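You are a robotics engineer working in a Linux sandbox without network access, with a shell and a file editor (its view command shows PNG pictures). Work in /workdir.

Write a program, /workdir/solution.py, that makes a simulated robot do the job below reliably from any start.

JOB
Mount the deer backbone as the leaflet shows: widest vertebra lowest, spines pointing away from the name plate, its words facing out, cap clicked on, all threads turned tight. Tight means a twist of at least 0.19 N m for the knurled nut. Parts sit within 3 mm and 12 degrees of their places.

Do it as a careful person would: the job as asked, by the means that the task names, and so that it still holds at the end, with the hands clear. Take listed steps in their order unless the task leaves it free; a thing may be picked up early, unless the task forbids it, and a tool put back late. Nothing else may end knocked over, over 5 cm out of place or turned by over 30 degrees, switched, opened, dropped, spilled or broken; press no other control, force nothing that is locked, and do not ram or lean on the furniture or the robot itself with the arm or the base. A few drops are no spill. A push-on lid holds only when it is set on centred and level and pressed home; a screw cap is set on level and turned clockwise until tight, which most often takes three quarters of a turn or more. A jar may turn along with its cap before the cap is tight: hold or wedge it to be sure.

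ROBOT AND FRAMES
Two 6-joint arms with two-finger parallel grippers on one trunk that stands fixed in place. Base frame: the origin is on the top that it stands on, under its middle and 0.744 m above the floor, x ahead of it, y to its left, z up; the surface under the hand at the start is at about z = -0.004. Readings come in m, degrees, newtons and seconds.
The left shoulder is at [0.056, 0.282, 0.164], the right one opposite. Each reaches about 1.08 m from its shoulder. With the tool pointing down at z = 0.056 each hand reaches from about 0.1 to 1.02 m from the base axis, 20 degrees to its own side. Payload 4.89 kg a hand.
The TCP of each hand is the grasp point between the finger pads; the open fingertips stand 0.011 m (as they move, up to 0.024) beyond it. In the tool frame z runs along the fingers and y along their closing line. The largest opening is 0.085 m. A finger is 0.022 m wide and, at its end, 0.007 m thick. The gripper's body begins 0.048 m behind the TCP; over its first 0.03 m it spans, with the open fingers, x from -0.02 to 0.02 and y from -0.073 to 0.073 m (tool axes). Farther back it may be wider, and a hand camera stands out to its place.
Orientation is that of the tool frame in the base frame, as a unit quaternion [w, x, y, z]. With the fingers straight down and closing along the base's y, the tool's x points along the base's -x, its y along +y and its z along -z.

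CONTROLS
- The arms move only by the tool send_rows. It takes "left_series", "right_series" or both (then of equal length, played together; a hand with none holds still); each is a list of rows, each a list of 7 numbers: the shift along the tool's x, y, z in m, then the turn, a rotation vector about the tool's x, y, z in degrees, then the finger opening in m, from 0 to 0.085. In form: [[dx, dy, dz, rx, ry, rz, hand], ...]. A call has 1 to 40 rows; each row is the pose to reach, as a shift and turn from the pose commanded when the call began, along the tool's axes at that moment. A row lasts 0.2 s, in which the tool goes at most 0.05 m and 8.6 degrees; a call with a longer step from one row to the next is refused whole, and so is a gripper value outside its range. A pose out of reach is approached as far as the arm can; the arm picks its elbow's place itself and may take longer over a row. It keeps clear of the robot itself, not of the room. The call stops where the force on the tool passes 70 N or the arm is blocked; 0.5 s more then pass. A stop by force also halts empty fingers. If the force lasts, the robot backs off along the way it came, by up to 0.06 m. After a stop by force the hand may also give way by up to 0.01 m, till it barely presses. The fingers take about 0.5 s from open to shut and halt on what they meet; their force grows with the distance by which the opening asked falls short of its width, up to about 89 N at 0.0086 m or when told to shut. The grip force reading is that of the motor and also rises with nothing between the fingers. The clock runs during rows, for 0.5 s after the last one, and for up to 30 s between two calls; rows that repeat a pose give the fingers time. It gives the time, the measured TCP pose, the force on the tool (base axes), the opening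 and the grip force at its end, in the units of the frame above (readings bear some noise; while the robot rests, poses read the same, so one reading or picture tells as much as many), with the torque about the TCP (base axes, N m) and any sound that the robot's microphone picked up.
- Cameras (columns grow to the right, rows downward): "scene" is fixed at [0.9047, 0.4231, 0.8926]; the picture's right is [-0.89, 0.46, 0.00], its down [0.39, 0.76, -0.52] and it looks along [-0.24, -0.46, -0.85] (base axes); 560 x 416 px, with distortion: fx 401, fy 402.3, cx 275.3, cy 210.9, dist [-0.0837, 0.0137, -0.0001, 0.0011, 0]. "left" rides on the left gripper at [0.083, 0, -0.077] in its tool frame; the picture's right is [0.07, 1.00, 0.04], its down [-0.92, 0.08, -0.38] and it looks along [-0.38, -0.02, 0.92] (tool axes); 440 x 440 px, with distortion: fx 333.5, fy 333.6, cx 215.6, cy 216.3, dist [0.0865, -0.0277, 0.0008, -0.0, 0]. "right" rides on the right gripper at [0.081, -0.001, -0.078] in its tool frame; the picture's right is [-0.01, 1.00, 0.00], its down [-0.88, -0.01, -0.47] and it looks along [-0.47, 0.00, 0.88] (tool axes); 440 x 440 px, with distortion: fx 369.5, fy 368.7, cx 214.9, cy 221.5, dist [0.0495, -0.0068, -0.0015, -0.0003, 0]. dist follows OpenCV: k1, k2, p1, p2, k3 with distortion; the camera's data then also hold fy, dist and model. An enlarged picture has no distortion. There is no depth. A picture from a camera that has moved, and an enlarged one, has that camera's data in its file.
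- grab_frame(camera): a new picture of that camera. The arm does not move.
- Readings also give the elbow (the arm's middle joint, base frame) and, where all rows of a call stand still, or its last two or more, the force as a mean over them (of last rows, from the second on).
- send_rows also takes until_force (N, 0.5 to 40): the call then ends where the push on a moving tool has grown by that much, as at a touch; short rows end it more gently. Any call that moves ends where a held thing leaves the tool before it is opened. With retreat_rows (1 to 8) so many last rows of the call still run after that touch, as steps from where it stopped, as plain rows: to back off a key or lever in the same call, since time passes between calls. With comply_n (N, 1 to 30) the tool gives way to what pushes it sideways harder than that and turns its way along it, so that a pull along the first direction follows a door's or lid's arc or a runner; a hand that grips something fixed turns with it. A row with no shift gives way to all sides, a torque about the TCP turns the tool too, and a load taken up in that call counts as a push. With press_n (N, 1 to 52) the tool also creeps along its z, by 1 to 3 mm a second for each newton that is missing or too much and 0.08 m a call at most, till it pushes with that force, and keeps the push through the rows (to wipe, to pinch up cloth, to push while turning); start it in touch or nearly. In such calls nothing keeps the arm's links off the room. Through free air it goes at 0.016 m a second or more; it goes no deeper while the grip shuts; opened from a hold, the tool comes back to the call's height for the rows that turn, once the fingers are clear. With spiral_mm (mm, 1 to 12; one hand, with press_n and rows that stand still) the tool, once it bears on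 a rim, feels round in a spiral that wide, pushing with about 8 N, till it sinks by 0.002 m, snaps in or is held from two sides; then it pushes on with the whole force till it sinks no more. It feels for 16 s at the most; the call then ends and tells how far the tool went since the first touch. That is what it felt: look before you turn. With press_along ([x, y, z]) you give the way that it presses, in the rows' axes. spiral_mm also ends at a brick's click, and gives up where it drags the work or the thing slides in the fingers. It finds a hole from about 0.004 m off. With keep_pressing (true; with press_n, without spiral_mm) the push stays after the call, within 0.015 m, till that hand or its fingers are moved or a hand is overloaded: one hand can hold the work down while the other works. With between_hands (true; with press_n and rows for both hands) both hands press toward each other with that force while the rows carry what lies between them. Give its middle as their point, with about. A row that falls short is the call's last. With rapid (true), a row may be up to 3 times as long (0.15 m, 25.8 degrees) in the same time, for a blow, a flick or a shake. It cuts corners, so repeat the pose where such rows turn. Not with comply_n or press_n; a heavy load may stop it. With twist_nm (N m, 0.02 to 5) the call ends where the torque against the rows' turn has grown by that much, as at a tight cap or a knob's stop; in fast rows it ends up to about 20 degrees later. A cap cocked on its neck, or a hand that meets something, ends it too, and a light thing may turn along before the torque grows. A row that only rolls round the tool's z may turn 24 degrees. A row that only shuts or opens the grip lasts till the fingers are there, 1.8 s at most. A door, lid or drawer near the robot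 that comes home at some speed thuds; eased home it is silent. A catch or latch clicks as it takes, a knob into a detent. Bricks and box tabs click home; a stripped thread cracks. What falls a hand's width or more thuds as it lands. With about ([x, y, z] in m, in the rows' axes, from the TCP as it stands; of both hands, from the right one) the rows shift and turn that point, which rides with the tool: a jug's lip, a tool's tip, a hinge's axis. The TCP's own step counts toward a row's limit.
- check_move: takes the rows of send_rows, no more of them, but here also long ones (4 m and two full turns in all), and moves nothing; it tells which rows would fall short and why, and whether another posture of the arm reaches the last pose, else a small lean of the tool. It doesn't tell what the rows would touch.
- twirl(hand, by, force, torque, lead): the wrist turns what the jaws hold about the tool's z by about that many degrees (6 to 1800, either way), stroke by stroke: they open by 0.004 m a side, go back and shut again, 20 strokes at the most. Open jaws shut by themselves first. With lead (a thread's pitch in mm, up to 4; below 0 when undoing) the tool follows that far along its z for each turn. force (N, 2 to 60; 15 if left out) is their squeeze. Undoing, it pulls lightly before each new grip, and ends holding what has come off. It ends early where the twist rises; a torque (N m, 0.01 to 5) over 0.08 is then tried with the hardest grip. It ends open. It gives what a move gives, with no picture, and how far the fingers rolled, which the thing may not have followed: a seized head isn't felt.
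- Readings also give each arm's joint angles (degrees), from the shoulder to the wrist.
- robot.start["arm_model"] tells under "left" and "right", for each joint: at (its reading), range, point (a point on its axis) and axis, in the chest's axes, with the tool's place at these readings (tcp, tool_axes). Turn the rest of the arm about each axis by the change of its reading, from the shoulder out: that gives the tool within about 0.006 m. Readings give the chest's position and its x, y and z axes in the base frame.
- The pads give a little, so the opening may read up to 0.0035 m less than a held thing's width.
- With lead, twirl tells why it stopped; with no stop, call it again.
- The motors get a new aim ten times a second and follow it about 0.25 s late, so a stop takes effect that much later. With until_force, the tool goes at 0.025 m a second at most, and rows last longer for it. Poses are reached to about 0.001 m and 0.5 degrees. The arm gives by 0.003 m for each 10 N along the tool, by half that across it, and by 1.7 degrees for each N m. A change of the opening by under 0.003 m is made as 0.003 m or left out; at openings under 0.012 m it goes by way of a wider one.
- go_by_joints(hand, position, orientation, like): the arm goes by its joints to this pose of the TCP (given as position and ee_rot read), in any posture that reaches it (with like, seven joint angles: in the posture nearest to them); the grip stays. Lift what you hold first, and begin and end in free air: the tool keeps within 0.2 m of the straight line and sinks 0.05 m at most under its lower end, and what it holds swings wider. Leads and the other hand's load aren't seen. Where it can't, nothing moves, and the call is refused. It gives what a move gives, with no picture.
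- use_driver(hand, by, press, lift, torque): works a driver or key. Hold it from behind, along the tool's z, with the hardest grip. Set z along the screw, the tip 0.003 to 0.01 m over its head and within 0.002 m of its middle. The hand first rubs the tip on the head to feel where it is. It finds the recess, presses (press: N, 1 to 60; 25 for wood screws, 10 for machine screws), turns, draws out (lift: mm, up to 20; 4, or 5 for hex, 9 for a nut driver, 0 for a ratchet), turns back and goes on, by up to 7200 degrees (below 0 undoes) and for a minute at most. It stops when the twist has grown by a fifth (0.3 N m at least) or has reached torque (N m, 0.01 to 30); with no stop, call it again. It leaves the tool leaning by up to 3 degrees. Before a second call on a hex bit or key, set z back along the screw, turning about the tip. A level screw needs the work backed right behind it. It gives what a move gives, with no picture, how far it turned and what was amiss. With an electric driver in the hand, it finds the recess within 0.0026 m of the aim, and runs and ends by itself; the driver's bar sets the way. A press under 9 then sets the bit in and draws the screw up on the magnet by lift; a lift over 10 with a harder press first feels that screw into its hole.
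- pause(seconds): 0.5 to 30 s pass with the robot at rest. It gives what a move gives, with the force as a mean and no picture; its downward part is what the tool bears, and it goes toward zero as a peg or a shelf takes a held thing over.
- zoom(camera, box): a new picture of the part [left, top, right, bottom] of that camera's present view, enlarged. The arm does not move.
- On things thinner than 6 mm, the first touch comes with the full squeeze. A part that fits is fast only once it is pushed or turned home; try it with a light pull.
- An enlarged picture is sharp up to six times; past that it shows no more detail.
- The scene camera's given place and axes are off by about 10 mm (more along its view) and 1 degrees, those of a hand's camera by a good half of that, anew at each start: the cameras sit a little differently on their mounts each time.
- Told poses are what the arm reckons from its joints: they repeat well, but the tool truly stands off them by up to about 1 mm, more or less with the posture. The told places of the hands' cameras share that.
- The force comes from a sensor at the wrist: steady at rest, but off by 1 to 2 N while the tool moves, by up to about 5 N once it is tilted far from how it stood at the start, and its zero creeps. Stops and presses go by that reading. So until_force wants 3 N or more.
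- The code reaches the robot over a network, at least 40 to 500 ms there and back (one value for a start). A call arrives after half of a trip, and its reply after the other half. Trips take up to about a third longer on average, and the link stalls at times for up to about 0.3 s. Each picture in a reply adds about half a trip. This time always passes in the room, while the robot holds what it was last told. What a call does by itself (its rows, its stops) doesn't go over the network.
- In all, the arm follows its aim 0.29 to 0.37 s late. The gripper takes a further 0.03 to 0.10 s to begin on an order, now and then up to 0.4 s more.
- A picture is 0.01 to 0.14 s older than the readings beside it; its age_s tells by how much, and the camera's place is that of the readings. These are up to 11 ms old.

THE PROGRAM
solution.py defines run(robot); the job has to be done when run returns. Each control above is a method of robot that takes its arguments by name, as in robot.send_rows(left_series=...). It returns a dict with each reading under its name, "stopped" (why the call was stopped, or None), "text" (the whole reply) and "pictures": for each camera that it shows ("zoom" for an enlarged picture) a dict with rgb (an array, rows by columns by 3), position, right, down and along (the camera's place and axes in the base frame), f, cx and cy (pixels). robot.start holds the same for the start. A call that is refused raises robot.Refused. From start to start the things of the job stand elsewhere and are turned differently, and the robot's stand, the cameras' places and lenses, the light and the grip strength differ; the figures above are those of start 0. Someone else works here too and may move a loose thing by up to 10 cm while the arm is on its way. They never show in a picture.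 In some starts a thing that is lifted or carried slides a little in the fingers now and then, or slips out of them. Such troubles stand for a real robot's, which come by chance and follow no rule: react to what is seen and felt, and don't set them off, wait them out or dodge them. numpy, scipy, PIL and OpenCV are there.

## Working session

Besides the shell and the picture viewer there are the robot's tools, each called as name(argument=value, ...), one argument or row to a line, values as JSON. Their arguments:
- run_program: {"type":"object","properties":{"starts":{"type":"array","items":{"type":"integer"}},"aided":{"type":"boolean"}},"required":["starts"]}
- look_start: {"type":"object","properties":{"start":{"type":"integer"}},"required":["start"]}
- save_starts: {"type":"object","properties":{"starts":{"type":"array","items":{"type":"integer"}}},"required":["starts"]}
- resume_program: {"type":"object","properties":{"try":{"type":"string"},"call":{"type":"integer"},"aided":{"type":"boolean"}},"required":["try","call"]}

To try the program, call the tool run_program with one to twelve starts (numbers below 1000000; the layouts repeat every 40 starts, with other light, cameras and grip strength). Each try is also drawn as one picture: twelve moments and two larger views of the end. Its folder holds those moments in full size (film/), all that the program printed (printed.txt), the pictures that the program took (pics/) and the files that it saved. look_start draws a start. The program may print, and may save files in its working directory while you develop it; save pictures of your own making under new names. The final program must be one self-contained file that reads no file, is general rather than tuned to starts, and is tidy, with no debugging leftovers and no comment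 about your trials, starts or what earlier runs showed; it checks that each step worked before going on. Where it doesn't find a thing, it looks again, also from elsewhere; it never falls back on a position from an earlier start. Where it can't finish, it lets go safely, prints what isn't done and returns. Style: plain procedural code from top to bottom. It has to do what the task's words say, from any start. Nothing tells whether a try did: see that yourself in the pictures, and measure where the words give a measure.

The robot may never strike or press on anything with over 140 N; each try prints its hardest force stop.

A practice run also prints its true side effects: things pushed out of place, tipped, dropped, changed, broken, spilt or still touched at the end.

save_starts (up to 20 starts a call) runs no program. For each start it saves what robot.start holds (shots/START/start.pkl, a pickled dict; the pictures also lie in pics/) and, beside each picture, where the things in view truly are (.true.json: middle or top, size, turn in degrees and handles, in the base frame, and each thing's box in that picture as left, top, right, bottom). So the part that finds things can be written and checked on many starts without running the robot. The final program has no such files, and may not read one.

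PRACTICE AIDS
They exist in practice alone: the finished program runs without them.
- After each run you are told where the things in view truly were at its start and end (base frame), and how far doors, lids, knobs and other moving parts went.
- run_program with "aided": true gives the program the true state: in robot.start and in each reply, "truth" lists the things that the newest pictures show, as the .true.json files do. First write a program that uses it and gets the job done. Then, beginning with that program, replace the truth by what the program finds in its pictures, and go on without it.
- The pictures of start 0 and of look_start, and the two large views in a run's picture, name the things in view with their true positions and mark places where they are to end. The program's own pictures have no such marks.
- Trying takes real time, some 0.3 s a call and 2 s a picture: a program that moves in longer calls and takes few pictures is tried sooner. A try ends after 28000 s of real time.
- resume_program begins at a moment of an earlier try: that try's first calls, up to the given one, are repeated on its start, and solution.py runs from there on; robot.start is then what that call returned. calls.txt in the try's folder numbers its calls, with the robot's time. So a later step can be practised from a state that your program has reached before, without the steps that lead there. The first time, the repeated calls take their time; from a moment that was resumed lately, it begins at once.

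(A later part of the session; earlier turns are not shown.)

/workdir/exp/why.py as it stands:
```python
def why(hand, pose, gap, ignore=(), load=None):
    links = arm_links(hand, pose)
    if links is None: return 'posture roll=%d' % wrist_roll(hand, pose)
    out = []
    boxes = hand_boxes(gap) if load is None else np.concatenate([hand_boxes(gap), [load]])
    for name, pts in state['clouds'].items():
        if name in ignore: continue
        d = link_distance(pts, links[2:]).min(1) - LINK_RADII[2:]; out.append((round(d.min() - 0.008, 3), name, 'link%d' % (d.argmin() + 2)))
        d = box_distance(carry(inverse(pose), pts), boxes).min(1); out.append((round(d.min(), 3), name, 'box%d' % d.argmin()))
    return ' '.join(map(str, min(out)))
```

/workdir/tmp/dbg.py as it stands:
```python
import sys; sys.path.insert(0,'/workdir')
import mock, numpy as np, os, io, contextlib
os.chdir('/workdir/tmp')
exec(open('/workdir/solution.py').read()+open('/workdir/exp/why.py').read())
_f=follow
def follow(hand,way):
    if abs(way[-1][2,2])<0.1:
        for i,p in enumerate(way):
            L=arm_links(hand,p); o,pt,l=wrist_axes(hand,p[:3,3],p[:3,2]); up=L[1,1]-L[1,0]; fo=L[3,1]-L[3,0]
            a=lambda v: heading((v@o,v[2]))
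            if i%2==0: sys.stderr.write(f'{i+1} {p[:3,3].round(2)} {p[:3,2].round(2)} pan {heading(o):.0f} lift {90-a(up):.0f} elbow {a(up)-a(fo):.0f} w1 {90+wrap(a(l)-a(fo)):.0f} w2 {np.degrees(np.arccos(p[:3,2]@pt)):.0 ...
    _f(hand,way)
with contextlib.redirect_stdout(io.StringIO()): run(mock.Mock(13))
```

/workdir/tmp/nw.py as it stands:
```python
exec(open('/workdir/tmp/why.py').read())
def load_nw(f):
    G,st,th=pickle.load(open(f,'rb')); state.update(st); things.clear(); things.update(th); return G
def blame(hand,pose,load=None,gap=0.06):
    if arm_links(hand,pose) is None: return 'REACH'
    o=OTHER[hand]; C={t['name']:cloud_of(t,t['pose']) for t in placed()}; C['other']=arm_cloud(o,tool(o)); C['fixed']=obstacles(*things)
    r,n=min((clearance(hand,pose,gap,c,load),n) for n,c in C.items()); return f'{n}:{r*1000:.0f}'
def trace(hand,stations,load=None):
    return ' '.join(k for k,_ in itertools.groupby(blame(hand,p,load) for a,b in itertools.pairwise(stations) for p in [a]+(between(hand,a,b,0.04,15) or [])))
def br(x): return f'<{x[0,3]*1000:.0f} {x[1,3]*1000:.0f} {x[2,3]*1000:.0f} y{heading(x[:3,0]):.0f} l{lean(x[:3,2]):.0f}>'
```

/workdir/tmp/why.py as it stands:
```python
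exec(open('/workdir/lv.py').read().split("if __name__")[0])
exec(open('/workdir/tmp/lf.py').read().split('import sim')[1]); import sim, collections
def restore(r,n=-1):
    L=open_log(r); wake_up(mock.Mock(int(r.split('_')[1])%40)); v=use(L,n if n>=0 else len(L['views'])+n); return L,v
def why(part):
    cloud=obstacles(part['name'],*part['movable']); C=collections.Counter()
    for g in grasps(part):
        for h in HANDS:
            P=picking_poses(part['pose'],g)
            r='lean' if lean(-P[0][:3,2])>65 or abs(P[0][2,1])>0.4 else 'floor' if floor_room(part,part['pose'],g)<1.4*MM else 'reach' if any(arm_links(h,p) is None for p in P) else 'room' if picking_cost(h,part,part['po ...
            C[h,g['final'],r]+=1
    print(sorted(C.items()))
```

```bash
cd /workdir && cat exp/dbg.py && grep -n "c6[2-9][0-9]\b\|c[7-9][0-9][0-9]\b" runs/045_start112/log.txt | cut -c1-220 | tail -150
```

```text
# ---------------------------------------------------------------- development log
import pickle, time, traceback
np.set_printoptions(precision=2, suppress=True, linewidth=200)
DBG = {'views': [], 'lines': [], 't': 0.0, 'truth': None, 'depth': 0, 'stack': [], 'calls': 0, 'fits': []}


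def say(*a):
    DBG['lines'].append(f"{DBG['t']:7.1f} c{DBG['calls']:<4d}" + '  ' * DBG['depth'] + ' '.join(map(str, a)))
    with open('log.txt', 'a') as f:
        f.write(DBG['lines'][-1] + '\n')


def brief(x):
    if isinstance(x, np.ndarray) and x.shape == (4, 4):
        return f'<{x[0,3]*1000:.1f} {x[1,3]*1000:.1f} {x[2,3]*1000:.1f} y{heading(x[:3,0]):.1f} l{lean(x[:3,2]):.1f}>'
    if isinstance(x, dict):
        if 'rgb' in x: return f"view{x.get('n')}"
        if 'kind' in x: return x.get('name') or f"{x['kind']}{x['rank']}"
        return '{' + ' '.join(f'{k}={brief(v)}' for k, v in x.items() if k != 'poses') + '}'
    if isinstance(x, (list, tuple)): return '[' + ' '.join(brief(v) for v in x[:4]) + (' ..]' if len(x) > 4 else ']')
    if isinstance(x, (float, np.floating)): return f'{x:.4f}'
    if isinstance(x, np.ndarray): return str(x.round(4).tolist()) if x.size < 20 else f'array{x.shape}'
    return str(x)


def lean_things():
    return {n: {**{k: v for k, v in t.items() if k != 'grasps'}, 'failed': list(t.get('failed', []))} for n, t in things.items()}


_call = call
def call(name, **a):
    DBG['calls'] += 1
    r = _call(name, **a)
    if r.get('truth') and r.get('pictures'): DBG['truth'] = r['truth']
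    DBG['t'] = r.get('t', DBG['t'])
    if name == 'check_move' and 'fall short' in r['text']: say('CHECK', r['text'][:200])
    if name == 'send_rows':
        h = 'left' if 'left_series' in a else 'right'
        say('.', h[0], len(a[h + '_series']), {k: v for k, v in a.items() if 'series' not in k} or '', brief(tool(h)), f"g{state['gap'][h]*1000:.1f}/{opening(h)*1000:.1f}",
            'G', r[h + '_grip_force'], 'F', r[h + '_wrist_force'], 'Q', r[h + '_ft_torque'][2], r.get('heard') or '', (r['stopped'] or '')[:70], f"other {r[OTHER[h] + '_wrist_force']}" if np.abs(r[OTHER[h] + '_wrist_force']).max() > 6 else '',
            {k: v for k, v in r.items() if not k.startswith(('left_', 'right_', 'chest', 'stopped')) and 'joints allow' not in k and k not in ('t', 'text', 'pictures', 'truth', 'heard')} or '')
    return r


_take = take
def take(*a, **k):
    v = _take(*a, **k)
    v['n'] = len(DBG['views'])
    keep = {key: v[key] for key in ('hand', 'f', 'told', 'centre', 'tool', 'gap', 'n')}
    keep.update(png=cv2.imencode('.png', v['rgb'])[1], tag='/'.join(DBG['stack'][-2:]), truth=DBG['truth'], t=DBG['t'], scale=state['scale'],
                correction=dict(state['correction']), board_z=state['board_z'], stand_z=dict(state['stand_z']),
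                things=lean_things())
    DBG['views'].append(keep)
    return v


_fit = fit
def fit(thing, guess, views, doubt, reach=0.0, others=(), *a, **k):
    r = _fit(thing, guess, views, doubt, reach, others, *a, **k)
    if not {'recognise', 'find_leaflet'} & set(DBG['stack']):
        say('fit', brief(thing), [v['n'] for v in views], brief(guess), '->', brief(r[0]), r[1].round(2))
        DBG['fits'].append(dict(thing={'kind': thing['kind'], 'rank': thing['rank']}, guess=guess, pose=r[0], support=r[1], views=[v['n'] for v in views], by=DBG['stack'][-1],
                                doubt=doubt, reach=reach, others=[({'kind': t['kind'], 'rank': t['rank']}, p) for t, p in others]))
    return r


_search = search
def search(*names):
    if DBG.get(names, 0) >= 2: raise Trouble('given up')
    try:
        return _search(*names)
    except Trouble as e:
        DBG[names] = DBG.get(names, 0) + ('not found' in str(e))
        raise


_go = go
def go(hand, goal, *a):
    DBG['go'] = (hand, goal, *a)
    r = _go(hand, goal, *a)
    DBG['nogo'] = 0 if r else DBG.get('nogo', 0) + 1
    if DBG['nogo'] == 8:
        say('STUCK', hand, brief(goal))
        pickle.dump((DBG.get('go'), {k: v for k, v in state.items() if k not in ('robot', 'lens')}, lean_things()), open(f"noway{DBG['calls']}.pkl", 'wb'))
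    return r


def traced(name):
    inner = globals()[name]
    def outer(*a, **k):
        say(name, *map(brief, a)); DBG['depth'] += 1; DBG['stack'].append(name); cpu = time.process_time()
        try:
            r = inner(*a, **k)
            say('=', name, brief(r), f'cpu {time.process_time() - cpu:.1f}')
            return r
        except Trouble as e:
            say('TROUBLE', e)
            if not hasattr(e, 'kept') and any(w in str(e) for w in ('free way', 'no hand', 'cannot get', 'no room')):
                e.kept = True
                pickle.dump((DBG.get('go'), {k: v for k, v in state.items() if k not in ('robot', 'lens')}, lean_things()), open(f"noway{DBG['calls']}.pkl", 'wb'))
            raise
        finally:
            DBG['depth'] -= 1; DBG['stack'].pop()
    globals()[name] = outer


for _n in '''overview find_board find_leaflet search scan recognise calibrate survey refit_board make_plan moving_plan measure_leaflet move_leaflet slide_leaflet leaflet_refuge look_closely
    measure_hold pick_up set_down set_aside measure_stand measure_nut line_up insert check_seat try_mounting hover_over_rod steadying_poses steady_stand turn_nut bear_down tighten_nut click_cap press_on press_plate
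    thread is_seated better_stand move_stand put_leaflet_back finish stand_back'''.split():
    if _n in globals(): traced(_n)

_run = run
def run(robot):
    open('log.txt', 'w').close()
    try:
        _run(robot)
    except Exception:
        print('\n'.join(l for l in traceback.format_exc().split('\n') if l.strip(' ~^') and 'outer' not in l and 'inner' not in l)[-700:])
    finally:
        fixed = {k: state[k] for k in ('shoulder', 'mount')}
        fixed['lens'] = {h: {k: (np.zeros_like(x) if k == 'rgb' else x) for k, x in p.items() if k in ('rgb', 'f', 'cx', 'cy', 'dist')} for h, p in state['lens'].items()}
        pickle.dump(dict({k: DBG[k] for k in ('views', 'fits')}, fixed=fixed, things=lean_things()), open('log.pkl', 'wb'))
        print('t', DBG['t'], 'calls', DBG['calls'], 'views', len(DBG['views']), 'cpu', round(time.process_time()))
2056: 1731.5 c898       fit cap [268] <-12.3 -0.3 22.3 y-140.5 l130.9> -> <-12.1 0.3 22.5 y-141.8 l132.6> [0.63]
2057: 1731.5 c898       = measure_hold <-12.1 0.3 22.5 y-141.8 l132.6> cpu 0.1
2058: 1733.5 c899     . l 1  <203.5 206.0 28.4 y147.3 l123.2> g9.1/14.0 G 37.8 F [-0.5, 0.0, 2.0] Q -0.11    {'stops so far': 1}
2059: 1735.3 c900     . l 4  <203.1 205.9 87.8 y147.7 l122.8> g9.1/14.0 G 37.8 F [-0.4, 0.0, 1.2] Q -0.11    {'stops so far': 1}
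2060: 1735.3 c900     = pick_up <-13.1 0.0 21.3 y-133.6 l123.2> cpu 0.6
2061: 1735.3 c900   set_down left cap {pose=<10.1 5.8 24.1 y-150.0 l123.0> width=0.0141 gap=0.0271 cost=3.8500 final=False} <-13.1 0.0 21.3 y-133.6 l123.2> <194.1 210.9 2.7 y-61.2 l0.0>
2062: 1737.6 c902     . l 2  <203.0 204.9 65.9 y148.6 l123.0> g9.1/14.0 G 37.6 F [-0.8, 0.3, 1.0] Q -0.1    {'stops so far': 1}
2063: 1737.6 c902     measure_hold left cap <-13.1 0.0 21.3 y-133.6 l123.2>
2064: 1737.6 c903       fit cap [269] <-13.1 0.0 21.3 y-133.6 l123.2> -> <-12.9 0.2 21.2 y-134.3 l125.1> [0.68]
2065: 1737.6 c903       fit cap [269] <-12.9 0.2 21.2 y-134.3 l125.1> -> <-12.8 0.2 21.1 y-133.2 l125.2> [0.7]
2066: 1737.6 c903       = measure_hold <-12.8 0.2 21.1 y-133.2 l125.2> cpu 0.1
2067: 1740.9 c904     . l 9 {'until_force': 4} <203.4 205.9 30.3 y149.3 l125.1> g9.1/14.0 G 37.5 F [-0.4, 0.2, 1.4] Q -0.06    {'stops so far': 1}
2068: 1742.7 c905     . l 29 {'until_force': 3} <203.4 205.9 29.1 y149.3 l125.0> g9.1/14.0 G 38.2 F [-0.3, 0.5, 1.7] Q -0.04  stopped in row 5 (left hand): the force on the tool changed by as much  {'stops so far': 1}
2069: 1744.0 c906     . l 1  <203.4 205.9 29.1 y149.3 l125.1> g27.1/27.2 G 0.0 F [-0.3, 0.3, 1.3] Q -0.05    {'stops so far': 1}
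2070: 1745.6 c907     . l 3  <203.7 208.3 88.7 y149.4 l125.3> g27.1/27.2 G 0.2 F [-0.4, 0.7, 1.6] Q -0.06    {'stops so far': 1}
2071: 1745.6 c907     = set_down None cpu 0.5
2072: 1745.6 c907   = try_mounting None cpu 14.7
2073: 1745.6 c907 try_mounting cap
2074: 1745.6 c907   search stand
2075: 1745.6 c907     = search [] cpu 0.0
2076: 1745.6 c907   search cap
2077: 1745.6 c907     = search [] cpu 0.0
2078: 1745.6 c907   make_plan cap
2079: 1745.6 c907     moving_plan cap <0.0 0.0 0.0 y0.0 l90.0> <function make_plan.<locals>.mounting_cost at 0x7fe2dbc62c00>
2080: 1745.6 c907       = moving_plan None cpu 0.3
2081: 1745.6 c907     moving_plan cap <0.0 0.0 0.0 y-61.2 l0.0> functools.partial(<function make_plan.<locals>.tipping_cost at 0x7fe2d8e34e00>, array([[ 1.,  0.,  0.,  0.],
2085: 1745.6 c907       = moving_plan {cost=11.7023 hand=left grasp={pose=<10.1 5.8 24.1 y-150.0 l123.0> width=0.0141 gap=0.0271 cost=3.8500 final=False} rest=<194.1 210.9 2.7 y-61.2 l0.0>} cpu 5.2
2086: 1745.6 c907     = make_plan {cost=11.7023 hand=left grasp={pose=<10.1 5.8 24.1 y-150.0 l123.0> width=0.0141 gap=0.0271 cost=3.8500 final=False} rest=<194.1 210.9 2.7 y-61.2 l0.0>} cpu 6.0
2087: 1745.6 c907   look_closely left cap 148.7836
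2088: 1754.8 c909     . l 7  <235.0 207.8 332.4 y160.0 l158.0> g85.0/85.1 G 0.2 F [0.5, 1.1, 0.8] Q 0.01    {'stops so far': 1}
2089: 1754.8 c910     fit cap [270] <193.6 212.0 2.7 y-61.2 l0.0> -> <193.4 211.5 2.4 y-62.4 l1.3> [0.65]
2090: 1754.8 c910     fit cap [270] <193.6 211.6 2.4 y-62.4 l0.0> -> <193.5 211.6 1.9 y-64.7 l0.0> [0.63]
2091: 1754.8 c910     recognise [cap] view270 [217.9926, 220.9286]
2092: 1754.8 c910       = recognise [[0.6470 cap3 <193.5 211.6 2.0 y-0.1 l0.0>]] cpu 0.2
2093: 1754.8 c910     = look_closely view270 cpu 0.7
2094: 1754.8 c910   make_plan cap
2095: 1754.8 c910     moving_plan cap <0.0 0.0 0.0 y0.0 l90.0> <function make_plan.<locals>.mounting_cost at 0x7fe2dbc62c00>
2096: 1754.8 c910       = moving_plan None cpu 0.3
2097: 1754.8 c910     moving_plan cap <0.0 0.0 0.0 y-0.1 l0.0> functools.partial(<function make_plan.<locals>.tipping_cost at 0x7fe2d9889800>, array([[ 1.,  0.,  0.,  0.],
2101: 1754.8 c910       = moving_plan {cost=12.4907 hand=left grasp={pose=<10.1 5.8 24.1 y-150.0 l123.0> width=0.0141 gap=0.0271 cost=3.8500 final=False} rest=<194.1 210.9 2.7 y-60.1 l0.0>} cpu 5.3
2102: 1754.8 c910     = make_plan {cost=12.4907 hand=left grasp={pose=<10.1 5.8 24.1 y-150.0 l123.0> width=0.0141 gap=0.0271 cost=3.8500 final=False} rest=<194.1 210.9 2.7 y-60.1 l0.0>} cpu 6.0
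2103: 1754.8 c910   pick_up left cap {pose=<10.1 5.8 24.1 y-150.0 l123.0> width=0.0141 gap=0.0271 cost=3.8500 final=False} view270
2104: 1765.2 c912     . l 10  <203.6 217.2 86.4 y-150.2 l122.8> g27.1/27.5 G 0.0 F [1.4, 0.2, 0.8] Q -0.19    {'stops so far': 1}
2105: 1765.2 c913     fit cap [270, 271] <193.5 211.6 2.0 y-0.1 l0.0> -> <193.9 211.8 4.3 y2.1 l1.1> [0.63 0.61]
2106: 1765.2 c913     fit cap [270, 271] <193.7 211.9 4.2 y2.1 l0.0> -> <193.8 211.9 5.0 y2.0 l0.0> [0.63 0.62]
2107: 1767.2 c914     . l 3  <203.4 218.5 64.3 y-148.3 l122.7> g27.1/27.5 G 0.1 F [1.9, -0.9, 1.3] Q -0.34    {'stops so far': 1}
2108: 1769.8 c915     . l 8 {'until_force': 4} <203.6 218.3 33.7 y-147.6 l123.1> g27.1/27.5 G 0.1 F [1.2, -0.7, 2.3] Q -0.29    {'stops so far': 1}
2109: 1771.6 c916     . l 4 {'until_force': 4} <203.9 218.2 29.1 y-147.6 l123.1> g27.1/27.5 G 0.1 F [1.2, -0.1, 1.7] Q -0.21    {'stops so far': 1}
2110: 1771.6 c916     measure_hold left cap <-13.7 -0.2 23.1 y-133.3 l123.1>
2111: 1771.6 c917       fit cap [272] <-13.7 -0.2 23.1 y-133.3 l123.1> -> <-13.4 -0.4 22.8 y-135.9 l126.7> [0.65]
2112: 1771.6 c917       fit cap [272] <-13.4 -0.4 22.8 y-135.9 l126.7> -> <-13.3 -0.4 22.7 y-136.2 l126.9> [0.65]
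2113: 1771.6 c917       = measure_hold <-13.3 -0.4 22.7 y-136.2 l126.9> cpu 0.1
2114: 1773.5 c918     . l 1  <204.0 218.3 29.2 y-148.2 l123.4> g9.1/14.0 G 38.2 F [1.9, -0.5, 1.5] Q -0.3    {'stops so far': 1}
2115: 1775.4 c919     . l 4  <203.8 218.2 88.6 y-148.3 l122.8> g9.1/14.0 G 38.4 F [1.6, -0.2, 0.5] Q -0.28    {'stops so far': 1}
2116: 1775.4 c919     = pick_up <-13.6 -0.0 22.2 y-133.3 l123.1> cpu 0.6
2117: 1775.4 c919   set_down left cap {pose=<10.1 5.8 24.1 y-150.0 l123.0> width=0.0141 gap=0.0271 cost=3.8500 final=False} <-13.6 -0.0 22.2 y-133.3 l123.1> <194.1 210.9 2.7 y-60.1 l0.0>
2118: 1779.1 c921     . l 10  <203.7 204.4 66.4 y150.6 l123.3> g9.1/14.0 G 38.2 F [0.4, -0.1, 1.6] Q -0.08    {'stops so far': 1}
2119: 1779.1 c921     measure_hold left cap <-13.6 -0.0 22.2 y-133.3 l123.1>
2120: 1779.1 c922       fit cap [273] <-13.6 -0.0 22.2 y-133.3 l123.1> -> <-13.8 0.1 22.4 y-134.0 l124.7> [0.65]
2121: 1779.1 c922       fit cap [273] <-13.8 0.1 22.4 y-134.0 l124.7> -> <-13.8 0.1 22.4 y-133.5 l124.7> [0.67]
2122: 1779.1 c922       = measure_hold <-13.8 0.1 22.4 y-133.5 l124.7> cpu 0.1
2123: 1782.5 c923     . l 9 {'until_force': 4} <203.7 206.3 32.3 y149.4 l124.7> g9.1/14.0 G 38.3 F [0.2, 0.3, 1.9] Q -0.03    {'stops so far': 1}
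2124: 1784.4 c924     . l 29 {'until_force': 3} <204.1 206.4 29.9 y149.4 l124.7> g9.1/14.0 G 39.0 F [-0.2, 0.1, 2.2] Q -0.09  stopped in row 6 (left hand): the force on the tool changed by as much  {'stops so far': 1}
2125: 1785.7 c925     . l 1  <204.1 206.4 29.8 y149.4 l124.7> g27.1/26.8 G 0.1 F [-0.2, 0.2, 1.9] Q -0.07    {'stops so far': 1}
2126: 1787.2 c926     . l 3  <204.1 207.4 89.4 y149.3 l124.8> g27.1/26.8 G 0.0 F [-0.3, 0.5, 1.8] Q -0.05    {'stops so far': 1}
2127: 1787.2 c926     = set_down None cpu 0.6
2128: 1787.2 c926   = try_mounting None cpu 13.8
2129: 1787.2 c926 try_mounting cap
2130: 1787.2 c926   search stand
2131: 1787.2 c926     = search [] cpu 0.0
2132: 1787.2 c926   search cap
2133: 1787.2 c926     = search [] cpu 0.0
2134: 1787.2 c926   make_plan cap
2135: 1787.2 c926     moving_plan cap <0.0 0.0 0.0 y0.0 l90.0> <function make_plan.<locals>.mounting_cost at 0x7fe2dbc62c00>
2136: 1787.2 c926       = moving_plan None cpu 0.3
2137: 1787.2 c926     moving_plan cap <0.0 0.0 0.0 y-60.1 l0.0> functools.partial(<function make_plan.<locals>.tipping_cost at 0x7fe2d8fc3ec0>, array([[ 1.,  0.,  0.,  0.],
2141: 1787.2 c926       = moving_plan {cost=11.7087 hand=left grasp={pose=<10.1 5.8 24.1 y-150.0 l123.0> width=0.0141 gap=0.0271 cost=3.8500 final=False} rest=<194.1 210.9 2.7 y-60.1 l0.0>} cpu 5.1
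2142: 1787.2 c926     = make_plan {cost=11.7087 hand=left grasp={pose=<10.1 5.8 24.1 y-150.0 l123.0> width=0.0141 gap=0.0271 cost=3.8500 final=False} rest=<194.1 210.9 2.7 y-60.1 l0.0>} cpu 5.9
2143: 1787.2 c926   look_closely left cap 149.9329
2144: 1796.2 c928     . l 7  <234.3 205.8 332.9 y160.1 l158.1> g85.0/85.1 G 0.1 F [0.6, 0.7, 1.2] Q -0.02    {'stops so far': 1}
2145: 1796.2 c929     fit cap [274] <192.8 212.3 2.7 y-60.1 l0.0> -> <192.8 211.9 3.3 y-59.5 l3.2> [0.69]
2146: 1796.2 c929     fit cap [274] <193.2 212.3 3.3 y-59.6 l0.0> -> <193.1 212.2 5.1 y-59.2 l0.0> [0.69]
2147: 1796.2 c929     recognise [cap] view274 [221.141, 221.2374]
2148: 1796.2 c929       = recognise [[0.6780 cap3 <193.1 212.2 5.4 y1.5 l0.0>]] cpu 0.2
2149: 1796.2 c929     = look_closely view274 cpu 0.7
2150: 1796.2 c929   make_plan cap
2151: 1796.2 c929     moving_plan cap <0.0 0.0 0.0 y0.0 l90.0> <function make_plan.<locals>.mounting_cost at 0x7fe2dbc62c00>
2152: 1796.2 c929       = moving_plan None cpu 0.3
2153: 1796.2 c929     moving_plan cap <0.0 0.0 0.0 y-59.2 l0.0> functools.partial(<function make_plan.<locals>.tipping_cost at 0x7fe2d8e37b00>, array([[ 1.,  0.,  0.,  0.],
2157: 1796.2 c929       = moving_plan {cost=11.7001 hand=left grasp={pose=<10.1 5.8 24.1 y-150.0 l123.0> width=0.0141 gap=0.0271 cost=3.8500 final=False} rest=<194.1 210.9 2.7 y-59.2 l0.0>} cpu 5.2
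2158: 1796.2 c929     = make_plan {cost=11.7001 hand=left grasp={pose=<10.1 5.8 24.1 y-150.0 l123.0> width=0.0141 gap=0.0271 cost=3.8500 final=False} rest=<194.1 210.9 2.7 y-59.2 l0.0>} cpu 6.0
2159: 1796.2 c929   pick_up left cap {pose=<10.1 5.8 24.1 y-150.0 l123.0> width=0.0141 gap=0.0271 cost=3.8500 final=False} view274
2160: 1806.1 c931     . l 7  <202.6 206.2 88.3 y150.8 l122.6> g27.1/26.8 G 0.1 F [0.3, 0.7, 1.8] Q 0.01    {'stops so far': 1}
2161: 1806.1 c932     fit cap [274, 275] <193.1 212.2 5.1 y-59.2 l0.0> -> <193.5 212.2 4.5 y-60.7 l1.8> [0.68 0.59]
2162: 1806.1 c932     fit cap [274, 275] <193.5 211.9 4.5 y-60.7 l0.0> -> <193.5 212.0 4.0 y-60.9 l0.0> [0.68 0.57]
2163: 1808.5 c933     . l 4  <203.6 205.6 63.6 y149.3 l123.1> g27.1/26.8 G 0.1 F [-0.6, 0.7, 2.1] Q -0.05    {'stops so far': 1}
2164: 1811.0 c934     . l 8 {'until_force': 4} <203.5 206.5 32.9 y149.3 l123.1> g27.1/26.8 G 0.2 F [0.5, 0.4, 2.2] Q -0.01    {'stops so far': 1}
2165: 1812.8 c935     . l 4 {'until_force': 4} <203.8 206.4 28.0 y149.3 l123.1> g27.1/26.8 G 0.1 F [-0.3, -0.3, 2.4] Q -0.14    {'stops so far': 1}
2166: 1812.8 c935     measure_hold left cap <-13.7 -0.6 22.9 y-133.4 l123.1>
2167: 1812.8 c936       fit cap [276] <-13.7 -0.6 22.9 y-133.4 l123.1> -> <-12.5 -0.7 22.0 y-140.2 l129.2> [0.5]
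2168: 1812.8 c936       fit cap [276] <-12.5 -0.7 22.0 y-140.2 l129.2> -> <-12.1 -0.0 22.6 y-143.7 l132.5> [0.6]
2169: 1812.8 c936       = measure_hold <-12.1 -0.0 22.6 y-143.7 l132.5> cpu 0.1
2170: 1814.7 c937     . l 1  <203.8 206.4 28.0 y149.0 l122.6> g9.1/14.0 G 37.5 F [-0.3, -0.7, 1.5] Q -0.18    {'stops so far': 1}
2171: 1816.6 c938     . l 5  <203.5 206.0 88.2 y149.1 l123.0> g9.1/14.0 G 38.0 F [-0.3, 0.3, 1.4] Q -0.08    {'stops so far': 1}
2172: 1816.6 c938     = pick_up <-13.1 -0.0 21.4 y-133.4 l123.1> cpu 0.6
2173: 1816.6 c938   set_down left cap {pose=<10.1 5.8 24.1 y-150.0 l123.0> width=0.0141 gap=0.0271 cost=3.8500 final=False} <-13.1 -0.0 21.4 y-133.4 l123.1> <194.1 210.9 2.7 y-59.2 l0.0>
2174: 1818.8 c940     . l 2  <203.6 205.4 65.7 y150.9 l123.1> g9.1/14.0 G 37.4 F [-0.4, 0.1, 2.0] Q -0.09    {'stops so far': 1}
2175: 1818.8 c940     measure_hold left cap <-13.1 -0.0 21.4 y-133.4 l123.1>
2176: 1818.8 c941       fit cap [277] <-13.1 -0.0 21.4 y-133.4 l123.1> -> <-13.3 -0.2 21.5 y-133.0 l124.0> [0.71]
2177: 1818.8 c941       fit cap [277] <-13.3 -0.2 21.5 y-133.0 l124.0> -> <-13.1 -0.2 21.4 y-132.9 l124.2> [0.68]
2178: 1818.8 c941       = measure_hold <-13.1 -0.2 21.4 y-132.9 l124.2> cpu 0.1
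2179: 1822.1 c942     . l 9 {'until_force': 4} <203.5 206.6 30.7 y150.7 l124.4> g9.1/14.0 G 38.1 F [0.6, -0.5, 1.3] Q -0.11    {'stops so far': 1}
2180: 1824.1 c943     . l 29 {'until_force': 3} <203.6 206.4 28.9 y150.7 l124.4> g9.1/14.0 G 38.0 F [-0.1, -0.1, 2.0] Q -0.12  stopped in row 6 (left hand): the force on the tool changed by as much  {'stops so far': 1}
2181: 1825.5 c944     . l 1  <203.5 206.4 28.9 y150.7 l124.4> g27.1/26.8 G 0.1 F [0.1, -0.1, 1.8] Q -0.11    {'stops so far': 1}
2182: 1827.1 c945     . l 3  <203.8 207.4 89.2 y150.8 l124.5> g27.1/26.8 G 0.0 F [-0.1, 0.4, 1.0] Q -0.07    {'stops so far': 1}
2183: 1827.1 c945     = set_down None cpu 0.5
2184: 1827.1 c945   = try_mounting None cpu 13.6
2185: 1827.1 c945 put_leaflet_back
2186: 1827.1 c945   measure_leaflet
2187: 1832.5 c947     . r 17  <355.4 -564.9 662.5 y116.7 l179.6> g27.1/26.8 G 0.1 F [-0.5, -1.1, 0.1] Q -0.01    {'stops so far': 1}
2188: 1837.3 c949     . l 17  <421.8 -279.0 468.0 y112.4 l162.4> g85.0/84.8 G 0.0 F [1.6, 1.5, 0.2] Q -0.18    {'stops so far': 1}
2189: 1840.5 c952     . l 6  <300.0 -120.9 488.7 y112.2 l173.3> g85.0/84.8 G 0.1 F [0.9, 0.7, 0.6] Q -0.04    {'stops so far': 1}
2190: 1840.5 c953     find_leaflet [view278 view279] <423.6 -308.4 -6.3 y122.1 l0.0>
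2191: 1840.5 c953       = find_leaflet <423.7 -308.6 -6.3 y122.1 l0.0> cpu 0.3
2192: 1840.5 c953     = measure_leaflet None cpu 1.2
2193: 1840.5 c953   move_leaflet <291.8 -154.5 -6.3 y126.6 l0.0>
2194: 1840.5 c953     slide_leaflet [<423.7 -308.6 -6.3 y122.1 l0.0> <409.1 -291.5 -6.3 y122.6 l0.0> <394.4 -274.3 -6.3 y123.1 l0.0> <379.8 -257.2 -6.3 y123.6 l0.0> ..]
2195: 1849.6 c955       . l 8  <177.6 113.6 383.7 y121.2 l179.7> g40.0/40.0 G 0.0 F [1.0, 0.3, 1.3] Q -0.06    {'stops so far': 1}
2196: 1856.2 c957       . r 21  <36.9 -93.7 662.8 y-110.1 l179.8> g27.1/26.8 G 0.1 F [0.0, -1.9, 0.2] Q -0.01    {'stops so far': 1}
2197: 1862.4 c959       . l 24  <237.8 -335.5 293.3 y111.6 l144.7> g40.0/40.0 G 0.1 F [1.1, 1.8, -0.6] Q -0.26    {'stops so far': 1}
2198: 1865.3 c960       . l 10 {'until_force': 4} <266.7 -338.0 253.5 y111.5 l144.3> g40.0/40.0 G 0.0 F [0.5, 1.5, 0.4] Q -0.24    {'stops so far': 1}
2199: 1866.8 c961       . l 1  <266.4 -338.0 253.9 y112.0 l144.4> g0.0/2.9 G 74.4 F [0.5, 0.8, 1.8] Q -0.12    {'stops so far': 1}
2200: 1871.7 c962       . l 20  <138.2 -195.7 254.0 y116.1 l144.4> g0.0/2.9 G 74.6 F [1.4, 0.2, -1.4] Q -0.13    {'stops so far': 1}
2201: 1873.1 c963       . l 1  <138.3 -195.7 253.8 y116.2 l144.4> g40.0/40.0 G 0.0 F [1.1, 0.5, -0.3] Q -0.14    {'stops so far': 1}
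2202: 1874.7 c964       . l 3  <109.1 -195.7 294.1 y116.2 l144.4> g40.0/40.0 G 0.1 F [0.9, 1.4, -0.8] Q -0.24    {'stops so far': 1}
2203: 1874.7 c964       measure_leaflet
2204: 1882.3 c966         . l 14  <295.4 191.5 383.8 y-173.6 l179.9> g85.0/85.1 G 0.1 F [0.4, 1.3, 1.0] Q -0.06    {'stops so far': 1}
2205: 1887.4 c968         . r 17  <389.1 -425.0 662.5 y155.0 l179.8> g27.1/26.8 G 0.2 F [-0.7, -1.3, -0.1] Q 0.0    {'stops so far': 1}
2206: 1891.5 c970         . l 13  <281.1 -117.6 453.4 y116.6 l172.1> g85.0/85.1 G 0.0 F [1.6, 1.3, 0.3] Q -0.11    {'stops so far': 1}
2207: 1894.6 c973         . l 5  <181.4 27.2 488.8 y96.2 l173.0> g85.0/85.1 G 0.1 F [1.1, 0.9, 0.6] Q -0.02    {'stops so far': 1}
2208: 1894.6 c974         find_leaflet [view280 view281] <292.4 -155.0 -6.3 y126.4 l0.0>
2209: 1894.6 c974           = find_leaflet <291.4 -153.8 -6.3 y126.8 l0.0> cpu 0.3
2210: 1894.6 c974         = measure_leaflet None cpu 4.3
2211: 1894.6 c974       = slide_leaflet None cpu 10.6
2212: 1894.6 c974     = move_leaflet None cpu 10.6
2213: 1894.6 c974   = put_leaflet_back None cpu 12.0
2214: 1894.6 c974 stand_back
2215: 1899.4 c976   . l 13  <360.1 286.5 664.1 y179.8 l179.8> g85.0/85.1 G 0.2 F [1.2, 1.0, 1.4] Q -0.06    {'stops so far': 1}
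2216: 1901.7 c978   . r 5  <360.3 -285.6 663.9 y-179.9 l180.0> g27.1/26.8 G 0.0 F [-0.3, -1.7, 0.2] Q -0.01    {'stops so far': 1}
2217: 1901.7 c978   = stand_back None cpu 0.3
```

```bash
cd /workdir && grep -n "try_mounting\|= make_plan\|TROUBLE\|= moving_plan\|CHECK\|STUCK\|leaflet_refuge\|move_leaflet" runs/045_start112/log.txt | cut -c1-260 | awk -F: '$1>1150' | head -120; cat tmp/t7.py
```

```text
1155: 1037.9 c586       = moving_plan {cost=12.6709 hand=left grasp={pose=<0.0 20.2 0.3 y90.0 l50.0> width=0.0141 gap=0.0271 cost=4.9500 final=False} rest=<192.4 202.8 9.8 y180.0 l90.0>} cpu 3.8
1156: 1037.9 c586     = make_plan {cost=12.6709 hand=left grasp={pose=<0.0 20.2 0.3 y90.0 l50.0> width=0.0141 gap=0.0271 cost=4.9500 final=False} rest=<192.4 202.8 9.8 y180.0 l90.0>} cpu 4.0
1168: 1051.7 c590     TROUBLE the cap is not where it was
1169: 1051.7 c590   TROUBLE the cap is not where it was
1170: 1051.7 c590 try_mounting cap
1186: 1056.3 c596       = moving_plan {cost=12.2370 hand=left grasp={pose=<0.0 20.2 0.3 y90.0 l50.0> width=0.0141 gap=0.0271 cost=4.9500 final=False} rest=<194.7 201.9 9.8 y180.0 l90.0>} cpu 3.6
1187: 1056.3 c596     = make_plan {cost=12.2370 hand=left grasp={pose=<0.0 20.2 0.3 y90.0 l50.0> width=0.0141 gap=0.0271 cost=4.9500 final=False} rest=<194.7 201.9 9.8 y180.0 l90.0>} cpu 3.8
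1202: 1071.7 c600       = moving_plan {cost=10.0054 hand=right grasp={pose=<0.0 20.7 0.6 y-90.0 l70.0> width=0.0141 gap=0.0271 cost=2.5000 final=False} rest=<186.9 206.8 9.8 y120.0 l90.0>} cpu 4.2
1203: 1071.7 c600     = make_plan {cost=10.0054 hand=right grasp={pose=<0.0 20.7 0.6 y-90.0 l70.0> width=0.0141 gap=0.0271 cost=2.5000 final=False} rest=<186.9 206.8 9.8 y120.0 l90.0>} cpu 4.4
1204: 1071.7 c600   = try_mounting None cpu 15.9
1205: 1071.7 c600 try_mounting cap
1212: 1071.7 c600       = moving_plan {cost=10.0054 hand=right grasp={pose=<0.0 20.7 0.6 y-90.0 l70.0> width=0.0141 gap=0.0271 cost=2.5000 final=False} rest=<186.9 206.8 9.8 y120.0 l90.0>} cpu 4.3
1213: 1071.7 c600     = make_plan {cost=10.0054 hand=right grasp={pose=<0.0 20.7 0.6 y-90.0 l70.0> width=0.0141 gap=0.0271 cost=2.5000 final=False} rest=<186.9 206.8 9.8 y120.0 l90.0>} cpu 4.5
1229: 1091.7 c606       = moving_plan {cost=12.2472 hand=left grasp={pose=<0.0 20.2 0.3 y90.0 l50.0> width=0.0141 gap=0.0271 cost=4.9500 final=False} rest=<194.6 202.4 9.8 y180.0 l90.0>} cpu 3.6
1230: 1091.7 c606     = make_plan {cost=12.2472 hand=left grasp={pose=<0.0 20.2 0.3 y90.0 l50.0> width=0.0141 gap=0.0271 cost=4.9500 final=False} rest=<194.6 202.4 9.8 y180.0 l90.0>} cpu 3.7
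1243: 1112.2 c615     TROUBLE the cap has moved
1246: 1115.4 c617   TROUBLE the cap has moved
1247: 1115.4 c617 try_mounting cap
1254: 1115.4 c617       = moving_plan {cost=9.3050 hand=right grasp={pose=<0.0 20.7 0.6 y-90.0 l70.0> width=0.0141 gap=0.0271 cost=2.5000 final=False} rest=<190.0 203.6 9.8 y150.0 l90.0>} cpu 3.9
1255: 1115.4 c617     = make_plan {cost=9.3050 hand=right grasp={pose=<0.0 20.7 0.6 y-90.0 l70.0> width=0.0141 gap=0.0271 cost=2.5000 final=False} rest=<190.0 203.6 9.8 y150.0 l90.0>} cpu 4.1
1268: 1128.2 c623     TROUBLE the cap is not where it was
1269: 1128.2 c623   TROUBLE the cap is not where it was
1270: 1128.2 c623 try_mounting cap
1287: 1136.7 c631       = moving_plan None cpu 0.3
1292: 1136.7 c631       = moving_plan None cpu 1.0
1293: 1136.7 c631     = make_plan None cpu 1.8
1308: 1149.7 c635       = moving_plan None cpu 0.3
1313: 1149.7 c635       = moving_plan {cost=13.4272 hand=left grasp={pose=<10.1 -5.8 24.1 y150.0 l123.0> width=0.0141 gap=0.0271 cost=3.8500 final=False} rest=<193.9 211.0 2.7 y-0.2 l0.0>} cpu 4.9
1314: 1149.7 c635     = make_plan {cost=13.4272 hand=left grasp={pose=<10.1 -5.8 24.1 y150.0 l123.0> width=0.0141 gap=0.0271 cost=3.8500 final=False} rest=<193.9 211.0 2.7 y-0.2 l0.0>} cpu 5.6
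1317: 1159.5 c637     TROUBLE stopped in row 6 (left hand): the arm was blocked (arm near the robot's body); the commanded pose is now the measured one
1320: 1162.0 c639   TROUBLE the arm fell short of its goal
1321: 1162.0 c639 try_mounting cap
1325: 1162.0 c640     CHECK left hand would fall short: row 1, 2, 3, 4, 5, 6 (row 1: the arm would meet the robot's body; short by 0.04 m and 4.0 degrees; another posture of the arm reaches the last pose)
1326: 1162.0 c641     CHECK left hand would fall short: row 1, 2, 3, 4, 5, 6, 7 (row 1: the arm would meet the robot's body; short by 0.04 m and 4.0 degrees; another posture of the arm reaches the last pose)
1327: 1162.0 c642     CHECK left hand would fall short: row 1, 2, 3, 4, 5, 6, 7 (row 1: the arm would meet the robot's body; short by 0.04 m and 4.0 degrees; another posture of the arm reaches the last pose)
1328: 1162.0 c643     CHECK left hand would fall short: row 1, 2, 3, 4, 5, 6, 7 (row 1: the arm would meet the robot's body; short by 0.045 m and 4.0 degrees; another posture of the arm reaches the last pose)
1330: 1168.3 c646     CHECK left hand would fall short: row 1, 2, 3, 4, 5, 6 (row 1: the arm would meet the robot's body; short by 0.04 m and 4.0 degrees; another posture of the arm reaches the last pose)
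1353: 1185.8 c660       = moving_plan None cpu 0.2
1358: 1185.8 c660       = moving_plan None cpu 0.2
1359: 1185.8 c660     = make_plan None cpu 0.6
1374: 1198.7 c664       = moving_plan None cpu 0.3
1379: 1198.7 c664       = moving_plan {cost=13.1558 hand=left grasp={pose=<5.8 -10.1 24.1 y120.0 l123.0> width=0.0141 gap=0.0271 cost=3.8500 final=False} rest=<194.2 211.2 2.7 y31.8 l0.0>} cpu 5.3
1380: 1198.7 c664     = make_plan {cost=13.1558 hand=left grasp={pose=<5.8 -10.1 24.1 y120.0 l123.0> width=0.0141 gap=0.0271 cost=3.8500 final=False} rest=<194.2 211.2 2.7 y31.8 l0.0>} cpu 6.1
1385: 1209.1 c667     TROUBLE there is no room for the fingers round the cap
1388: 1212.5 c669   TROUBLE there is no room for the fingers round the cap
1389: 1212.5 c669 try_mounting cap
1396: 1212.5 c669       = moving_plan None cpu 0.3
1401: 1212.5 c669       = moving_plan None cpu 0.9
1402: 1212.5 c669     = make_plan None cpu 1.5
1417: 1216.9 c673       = moving_plan None cpu 0.3
1422: 1216.9 c673       = moving_plan {cost=13.3567 hand=left grasp={pose=<-0.0 -11.7 24.1 y90.0 l123.0> width=0.0141 gap=0.0271 cost=3.8500 final=False} rest=<194.3 210.7 2.7 y62.7 l0.0>} cpu 5.8
1423: 1216.9 c673     = make_plan {cost=13.3567 hand=left grasp={pose=<-0.0 -11.7 24.1 y90.0 l123.0> width=0.0141 gap=0.0271 cost=3.8500 final=False} rest=<194.3 210.7 2.7 y62.7 l0.0>} cpu 6.5
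1428: 1228.1 c676     TROUBLE there is no room for the fingers round the cap
1431: 1231.7 c678   TROUBLE there is no room for the fingers round the cap
1432: 1231.7 c678 try_mounting cap
1439: 1231.7 c678       = moving_plan None cpu 0.3
1444: 1231.7 c678       = moving_plan None cpu 0.9
1445: 1231.7 c678     = make_plan None cpu 1.5
1460: 1236.2 c682       = moving_plan None cpu 0.3
1465: 1236.2 c682       = moving_plan {cost=14.9417 hand=right grasp={pose=<5.8 -10.1 24.1 y120.0 l123.0> width=0.0141 gap=0.0271 cost=3.8500 final=False} rest=<194.1 210.9 2.7 y93.7 l0.0>} cpu 5.9
1466: 1236.2 c682     = make_plan {cost=14.9417 hand=right grasp={pose=<5.8 -10.1 24.1 y120.0 l123.0> width=0.0141 gap=0.0271 cost=3.8500 final=False} rest=<194.1 210.9 2.7 y93.7 l0.0>} cpu 6.7
1495: 1318.5 c704   = try_mounting None cpu 46.2
1496: 1318.5 c704 try_mounting cap
1503: 1318.5 c704       = moving_plan None cpu 0.2
1508: 1318.5 c704       = moving_plan {cost=11.7000 hand=left grasp={pose=<-5.8 -10.1 24.1 y60.0 l123.0> width=0.0141 gap=0.0271 cost=3.8500 final=False} rest=<194.1 210.9 2.7 y93.7 l0.0>} cpu 5.3
1509: 1318.5 c704     = make_plan {cost=11.7000 hand=left grasp={pose=<-5.8 -10.1 24.1 y60.0 l123.0> width=0.0141 gap=0.0271 cost=3.8500 final=False} rest=<194.1 210.9 2.7 y93.7 l0.0>} cpu 6.0
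1520: 1332.7 c709       = moving_plan None cpu 0.3
1525: 1332.7 c709       = moving_plan {cost=11.7000 hand=left grasp={pose=<-5.8 -10.1 24.1 y60.0 l123.0> width=0.0141 gap=0.0271 cost=3.8500 final=False} rest=<194.1 210.9 2.7 y91.9 l0.0>} cpu 5.6
1526: 1332.7 c709     = make_plan {cost=11.7000 hand=left grasp={pose=<-5.8 -10.1 24.1 y60.0 l123.0> width=0.0141 gap=0.0271 cost=3.8500 final=False} rest=<194.1 210.9 2.7 y91.9 l0.0>} cpu 6.4
1552: 1363.8 c725   = try_mounting None cpu 14.4
1553: 1363.8 c725 try_mounting cap
1560: 1363.8 c725       = moving_plan None cpu 0.3
1565: 1363.8 c725       = moving_plan {cost=11.7001 hand=left grasp={pose=<-5.8 -10.1 24.1 y60.0 l123.0> width=0.0141 gap=0.0271 cost=3.8500 final=False} rest=<194.1 210.9 2.7 y91.9 l0.0>} cpu 5.3
1566: 1363.8 c725     = make_plan {cost=11.7001 hand=left grasp={pose=<-5.8 -10.1 24.1 y60.0 l123.0> width=0.0141 gap=0.0271 cost=3.8500 final=False} rest=<194.1 210.9 2.7 y91.9 l0.0>} cpu 6.1
1576: 1372.8 c728       = moving_plan None cpu 0.3
1581: 1372.8 c728       = moving_plan {cost=11.7000 hand=left grasp={pose=<-5.8 -10.1 24.1 y60.0 l123.0> width=0.0141 gap=0.0271 cost=3.8500 final=False} rest=<194.1 210.9 2.7 y92.3 l0.0>} cpu 5.3
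1582: 1372.8 c728     = make_plan {cost=11.7000 hand=left grasp={pose=<-5.8 -10.1 24.1 y60.0 l123.0> width=0.0141 gap=0.0271 cost=3.8500 final=False} rest=<194.1 210.9 2.7 y92.3 l0.0>} cpu 6.1
1608: 1403.4 c744   = try_mounting None cpu 14.1
1609: 1403.4 c744 try_mounting cap
1625: 1406.7 c750       = moving_plan None cpu 0.3
1630: 1406.7 c750       = moving_plan {cost=12.3185 hand=left grasp={pose=<10.1 5.8 24.1 y-150.0 l123.0> width=0.0141 gap=0.0271 cost=3.8500 final=False} rest=<194.1 210.9 2.7 y-62.7 l0.0>} cpu 4.9
1631: 1406.7 c750     = make_plan {cost=12.3185 hand=left grasp={pose=<10.1 5.8 24.1 y-150.0 l123.0> width=0.0141 gap=0.0271 cost=3.8500 final=False} rest=<194.1 210.9 2.7 y-62.7 l0.0>} cpu 5.7
1641: 1423.2 c753       = moving_plan None cpu 0.2
1646: 1423.2 c753       = moving_plan {cost=11.8210 hand=left grasp={pose=<10.1 5.8 24.1 y-150.0 l123.0> width=0.0141 gap=0.0271 cost=3.8500 final=False} rest=<194.1 210.9 2.7 y-61.0 l0.0>} cpu 5.3
1647: 1423.2 c753     = make_plan {cost=11.8210 hand=left grasp={pose=<10.1 5.8 24.1 y-150.0 l123.0> width=0.0141 gap=0.0271 cost=3.8500 final=False} rest=<194.1 210.9 2.7 y-61.0 l0.0>} cpu 6.0
1673: 1455.3 c769   = try_mounting None cpu 19.7
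1674: 1455.3 c769 try_mounting cap
1681: 1455.3 c769       = moving_plan None cpu 0.2
1686: 1455.3 c769       = moving_plan {cost=11.7023 hand=left grasp={pose=<10.1 5.8 24.1 y-150.0 l123.0> width=0.0141 gap=0.0271 cost=3.8500 final=False} rest=<194.1 210.9 2.7 y-61.0 l0.0>} cpu 4.8
1687: 1455.3 c769     = make_plan {cost=11.7023 hand=left grasp={pose=<10.1 5.8 24.1 y-150.0 l123.0> width=0.0141 gap=0.0271 cost=3.8500 final=False} rest=<194.1 210.9 2.7 y-61.0 l0.0>} cpu 5.5
1697: 1463.8 c772       = moving_plan None cpu 0.2
1702: 1463.8 c772       = moving_plan {cost=11.7009 hand=left grasp={pose=<11.7 -0.0 24.1 y-180.0 l123.0> width=0.0141 gap=0.0271 cost=3.8500 final=False} rest=<194.1 210.9 2.7 y-29.1 l0.0>} cpu 5.1
1703: 1463.8 c772     = make_plan {cost=11.7009 hand=left grasp={pose=<11.7 -0.0 24.1 y-180.0 l123.0> width=0.0141 gap=0.0271 cost=3.8500 final=False} rest=<194.1 210.9 2.7 y-29.1 l0.0>} cpu 5.8
1729: 1494.8 c788   = try_mounting None cpu 13.1
1730: 1494.8 c788 try_mounting cap
1737: 1494.8 c788       = moving_plan None cpu 0.3
1742: 1494.8 c788       = moving_plan {cost=11.7001 hand=left grasp={pose=<11.7 -0.0 24.1 y-180.0 l123.0> width=0.0141 gap=0.0271 cost=3.8500 final=False} rest=<194.1 210.9 2.7 y-29.1 l0.0>} cpu 4.7
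1743: 1494.8 c788     = make_plan {cost=11.7001 hand=left grasp={pose=<11.7 -0.0 24.1 y-180.0 l123.0> width=0.0141 gap=0.0271 cost=3.8500 final=False} rest=<194.1 210.9 2.7 y-29.1 l0.0>} cpu 5.5
1753: 1503.2 c791       = moving_plan None cpu 0.3
1758: 1503.2 c791       = moving_plan {cost=11.7030 hand=left grasp={pose=<11.7 -0.0 24.1 y-180.0 l123.0> width=0.0141 gap=0.0271 cost=3.8500 final=False} rest=<194.1 210.9 2.7 y-31.7 l0.0>} cpu 5.3
1759: 1503.2 c791     = make_plan {cost=11.7030 hand=left grasp={pose=<11.7 -0.0 24.1 y-180.0 l123.0> width=0.0141 gap=0.0271 cost=3.8500 final=False} rest=<194.1 210.9 2.7 y-31.7 l0.0>} cpu 6.0
1785: 1534.5 c807   = try_mounting None cpu 13.4
1786: 1534.5 c807 try_mounting cap
1793: 1534.5 c807       = moving_plan None cpu 0.3
1798: 1534.5 c807       = moving_plan {cost=11.7024 hand=left grasp={pose=<11.7 -0.0 24.1 y-180.0 l123.0> width=0.0141 gap=0.0271 cost=3.8500 final=False} rest=<194.1 210.9 2.7 y-31.7 l0.0>} cpu 5.1
1799: 1534.5 c807     = make_plan {cost=11.7024 hand=left grasp={pose=<11.7 -0.0 24.1 y-180.0 l123.0> width=0.0141 gap=0.0271 cost=3.8500 final=False} rest=<194.1 210.9 2.7 y-31.7 l0.0>} cpu 5.9
1809: 1543.4 c810       = moving_plan None cpu 0.3
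1814: 1543.4 c810       = moving_plan {cost=11.7001 hand=left grasp={pose=<11.7 -0.0 24.1 y-180.0 l123.0> width=0.0141 gap=0.0271 cost=3.8500 final=False} rest=<194.1 210.9 2.7 y-28.4 l0.0>} cpu 5.5
1815: 1543.4 c810     = make_plan {cost=11.7001 hand=left grasp={pose=<11.7 -0.0 24.1 y-180.0 l123.0> width=0.0141 gap=0.0271 cost=3.8500 final=False} rest=<194.1 210.9 2.7 y-28.4 l0.0>} cpu 6.3
1841: 1574.2 c826   = try_mounting None cpu 14.1
1842: 1574.2 c826 try_mounting cap
1849: 1574.2 c826       = moving_plan None cpu 0.3
1854: 1574.2 c826       = moving_plan {cost=11.7001 hand=left grasp={pose=<11.7 -0.0 24.1 y-180.0 l123.0> width=0.0141 gap=0.0271 cost=3.8500 final=False} rest=<194.1 210.9 2.7 y-28.4 l0.0>} cpu 5.3
1855: 1574.2 c826     = make_plan {cost=11.7001 hand=left grasp={pose=<11.7 -0.0 24.1 y-180.0 l123.0> width=0.0141 gap=0.0271 cost=3.8500 final=False} rest=<194.1 210.9 2.7 y-28.4 l0.0>} cpu 6.1
1865: 1583.3 c829       = moving_plan None cpu 0.3
1870: 1583.3 c829       = moving_plan {cost=11.7023 hand=left grasp={pose=<11.7 -0.0 24.1 y-180.0 l123.0> width=0.0141 gap=0.0271 cost=3.8500 final=False} rest=<194.1 210.9 2.7 y-31.0 l0.0>} cpu 5.2
1871: 1583.3 c829     = make_plan {cost=11.7023 hand=left grasp={pose=<11.7 -0.0 24.1 y-180.0 l123.0> width=0.0141 gap=0.0271 cost=3.8500 final=False} rest=<194.1 210.9 2.7 y-31.0 l0.0>} cpu 6.0
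1897: 1614.1 c845   = try_mounting None cpu 13.9
1898: 1614.1 c845 try_mounting cap
1912: 1617.5 c850       = moving_plan None cpu 0.3
exec(open('/workdir/tmp/nw.py').read())
load_nw(sys.argv[1]); part=things[sys.argv[2]]; pose=part['pose']; print(br(pose),'axis',heading(pose[:3,2]),'beyond',beyond('board',centre(part)))
cloud=obstacles(part['name'],'leaflet'); import collections
for hand in HANDS:
    C=collections.Counter()
    for g in grasps(part):
        if not suits(part,pose,g): continue
        P=picking_poses(pose,g); room=min(clearance(hand,p,g['gap'],np.vstack([cloud,cloud_of(part,pose)])) for p in P)
        if room<0.0015: C['reach' if room==-1 else 'room '+blame(hand,P[0],None,g['gap']).split(':')[0]]+=1; continue
        come=np.vstack([arm_cloud(hand,p) for p in P])
        C[str([int(1000*cloud_distance(arm_cloud(OTHER[hand],waiting_pose(OTHER[hand],sw,0.5)),come)) for sw in (-90,-70,-45,-20,0,25,50,75,100,125,150)])+br(P[0])]+=1
    print(hand); [print('  ',k,v) for k,v in C.items()]
t=time.time(); p=make_plan(part); print(p and (p['hand'],p['cost'],'rest' in p),time.time()-t)
```

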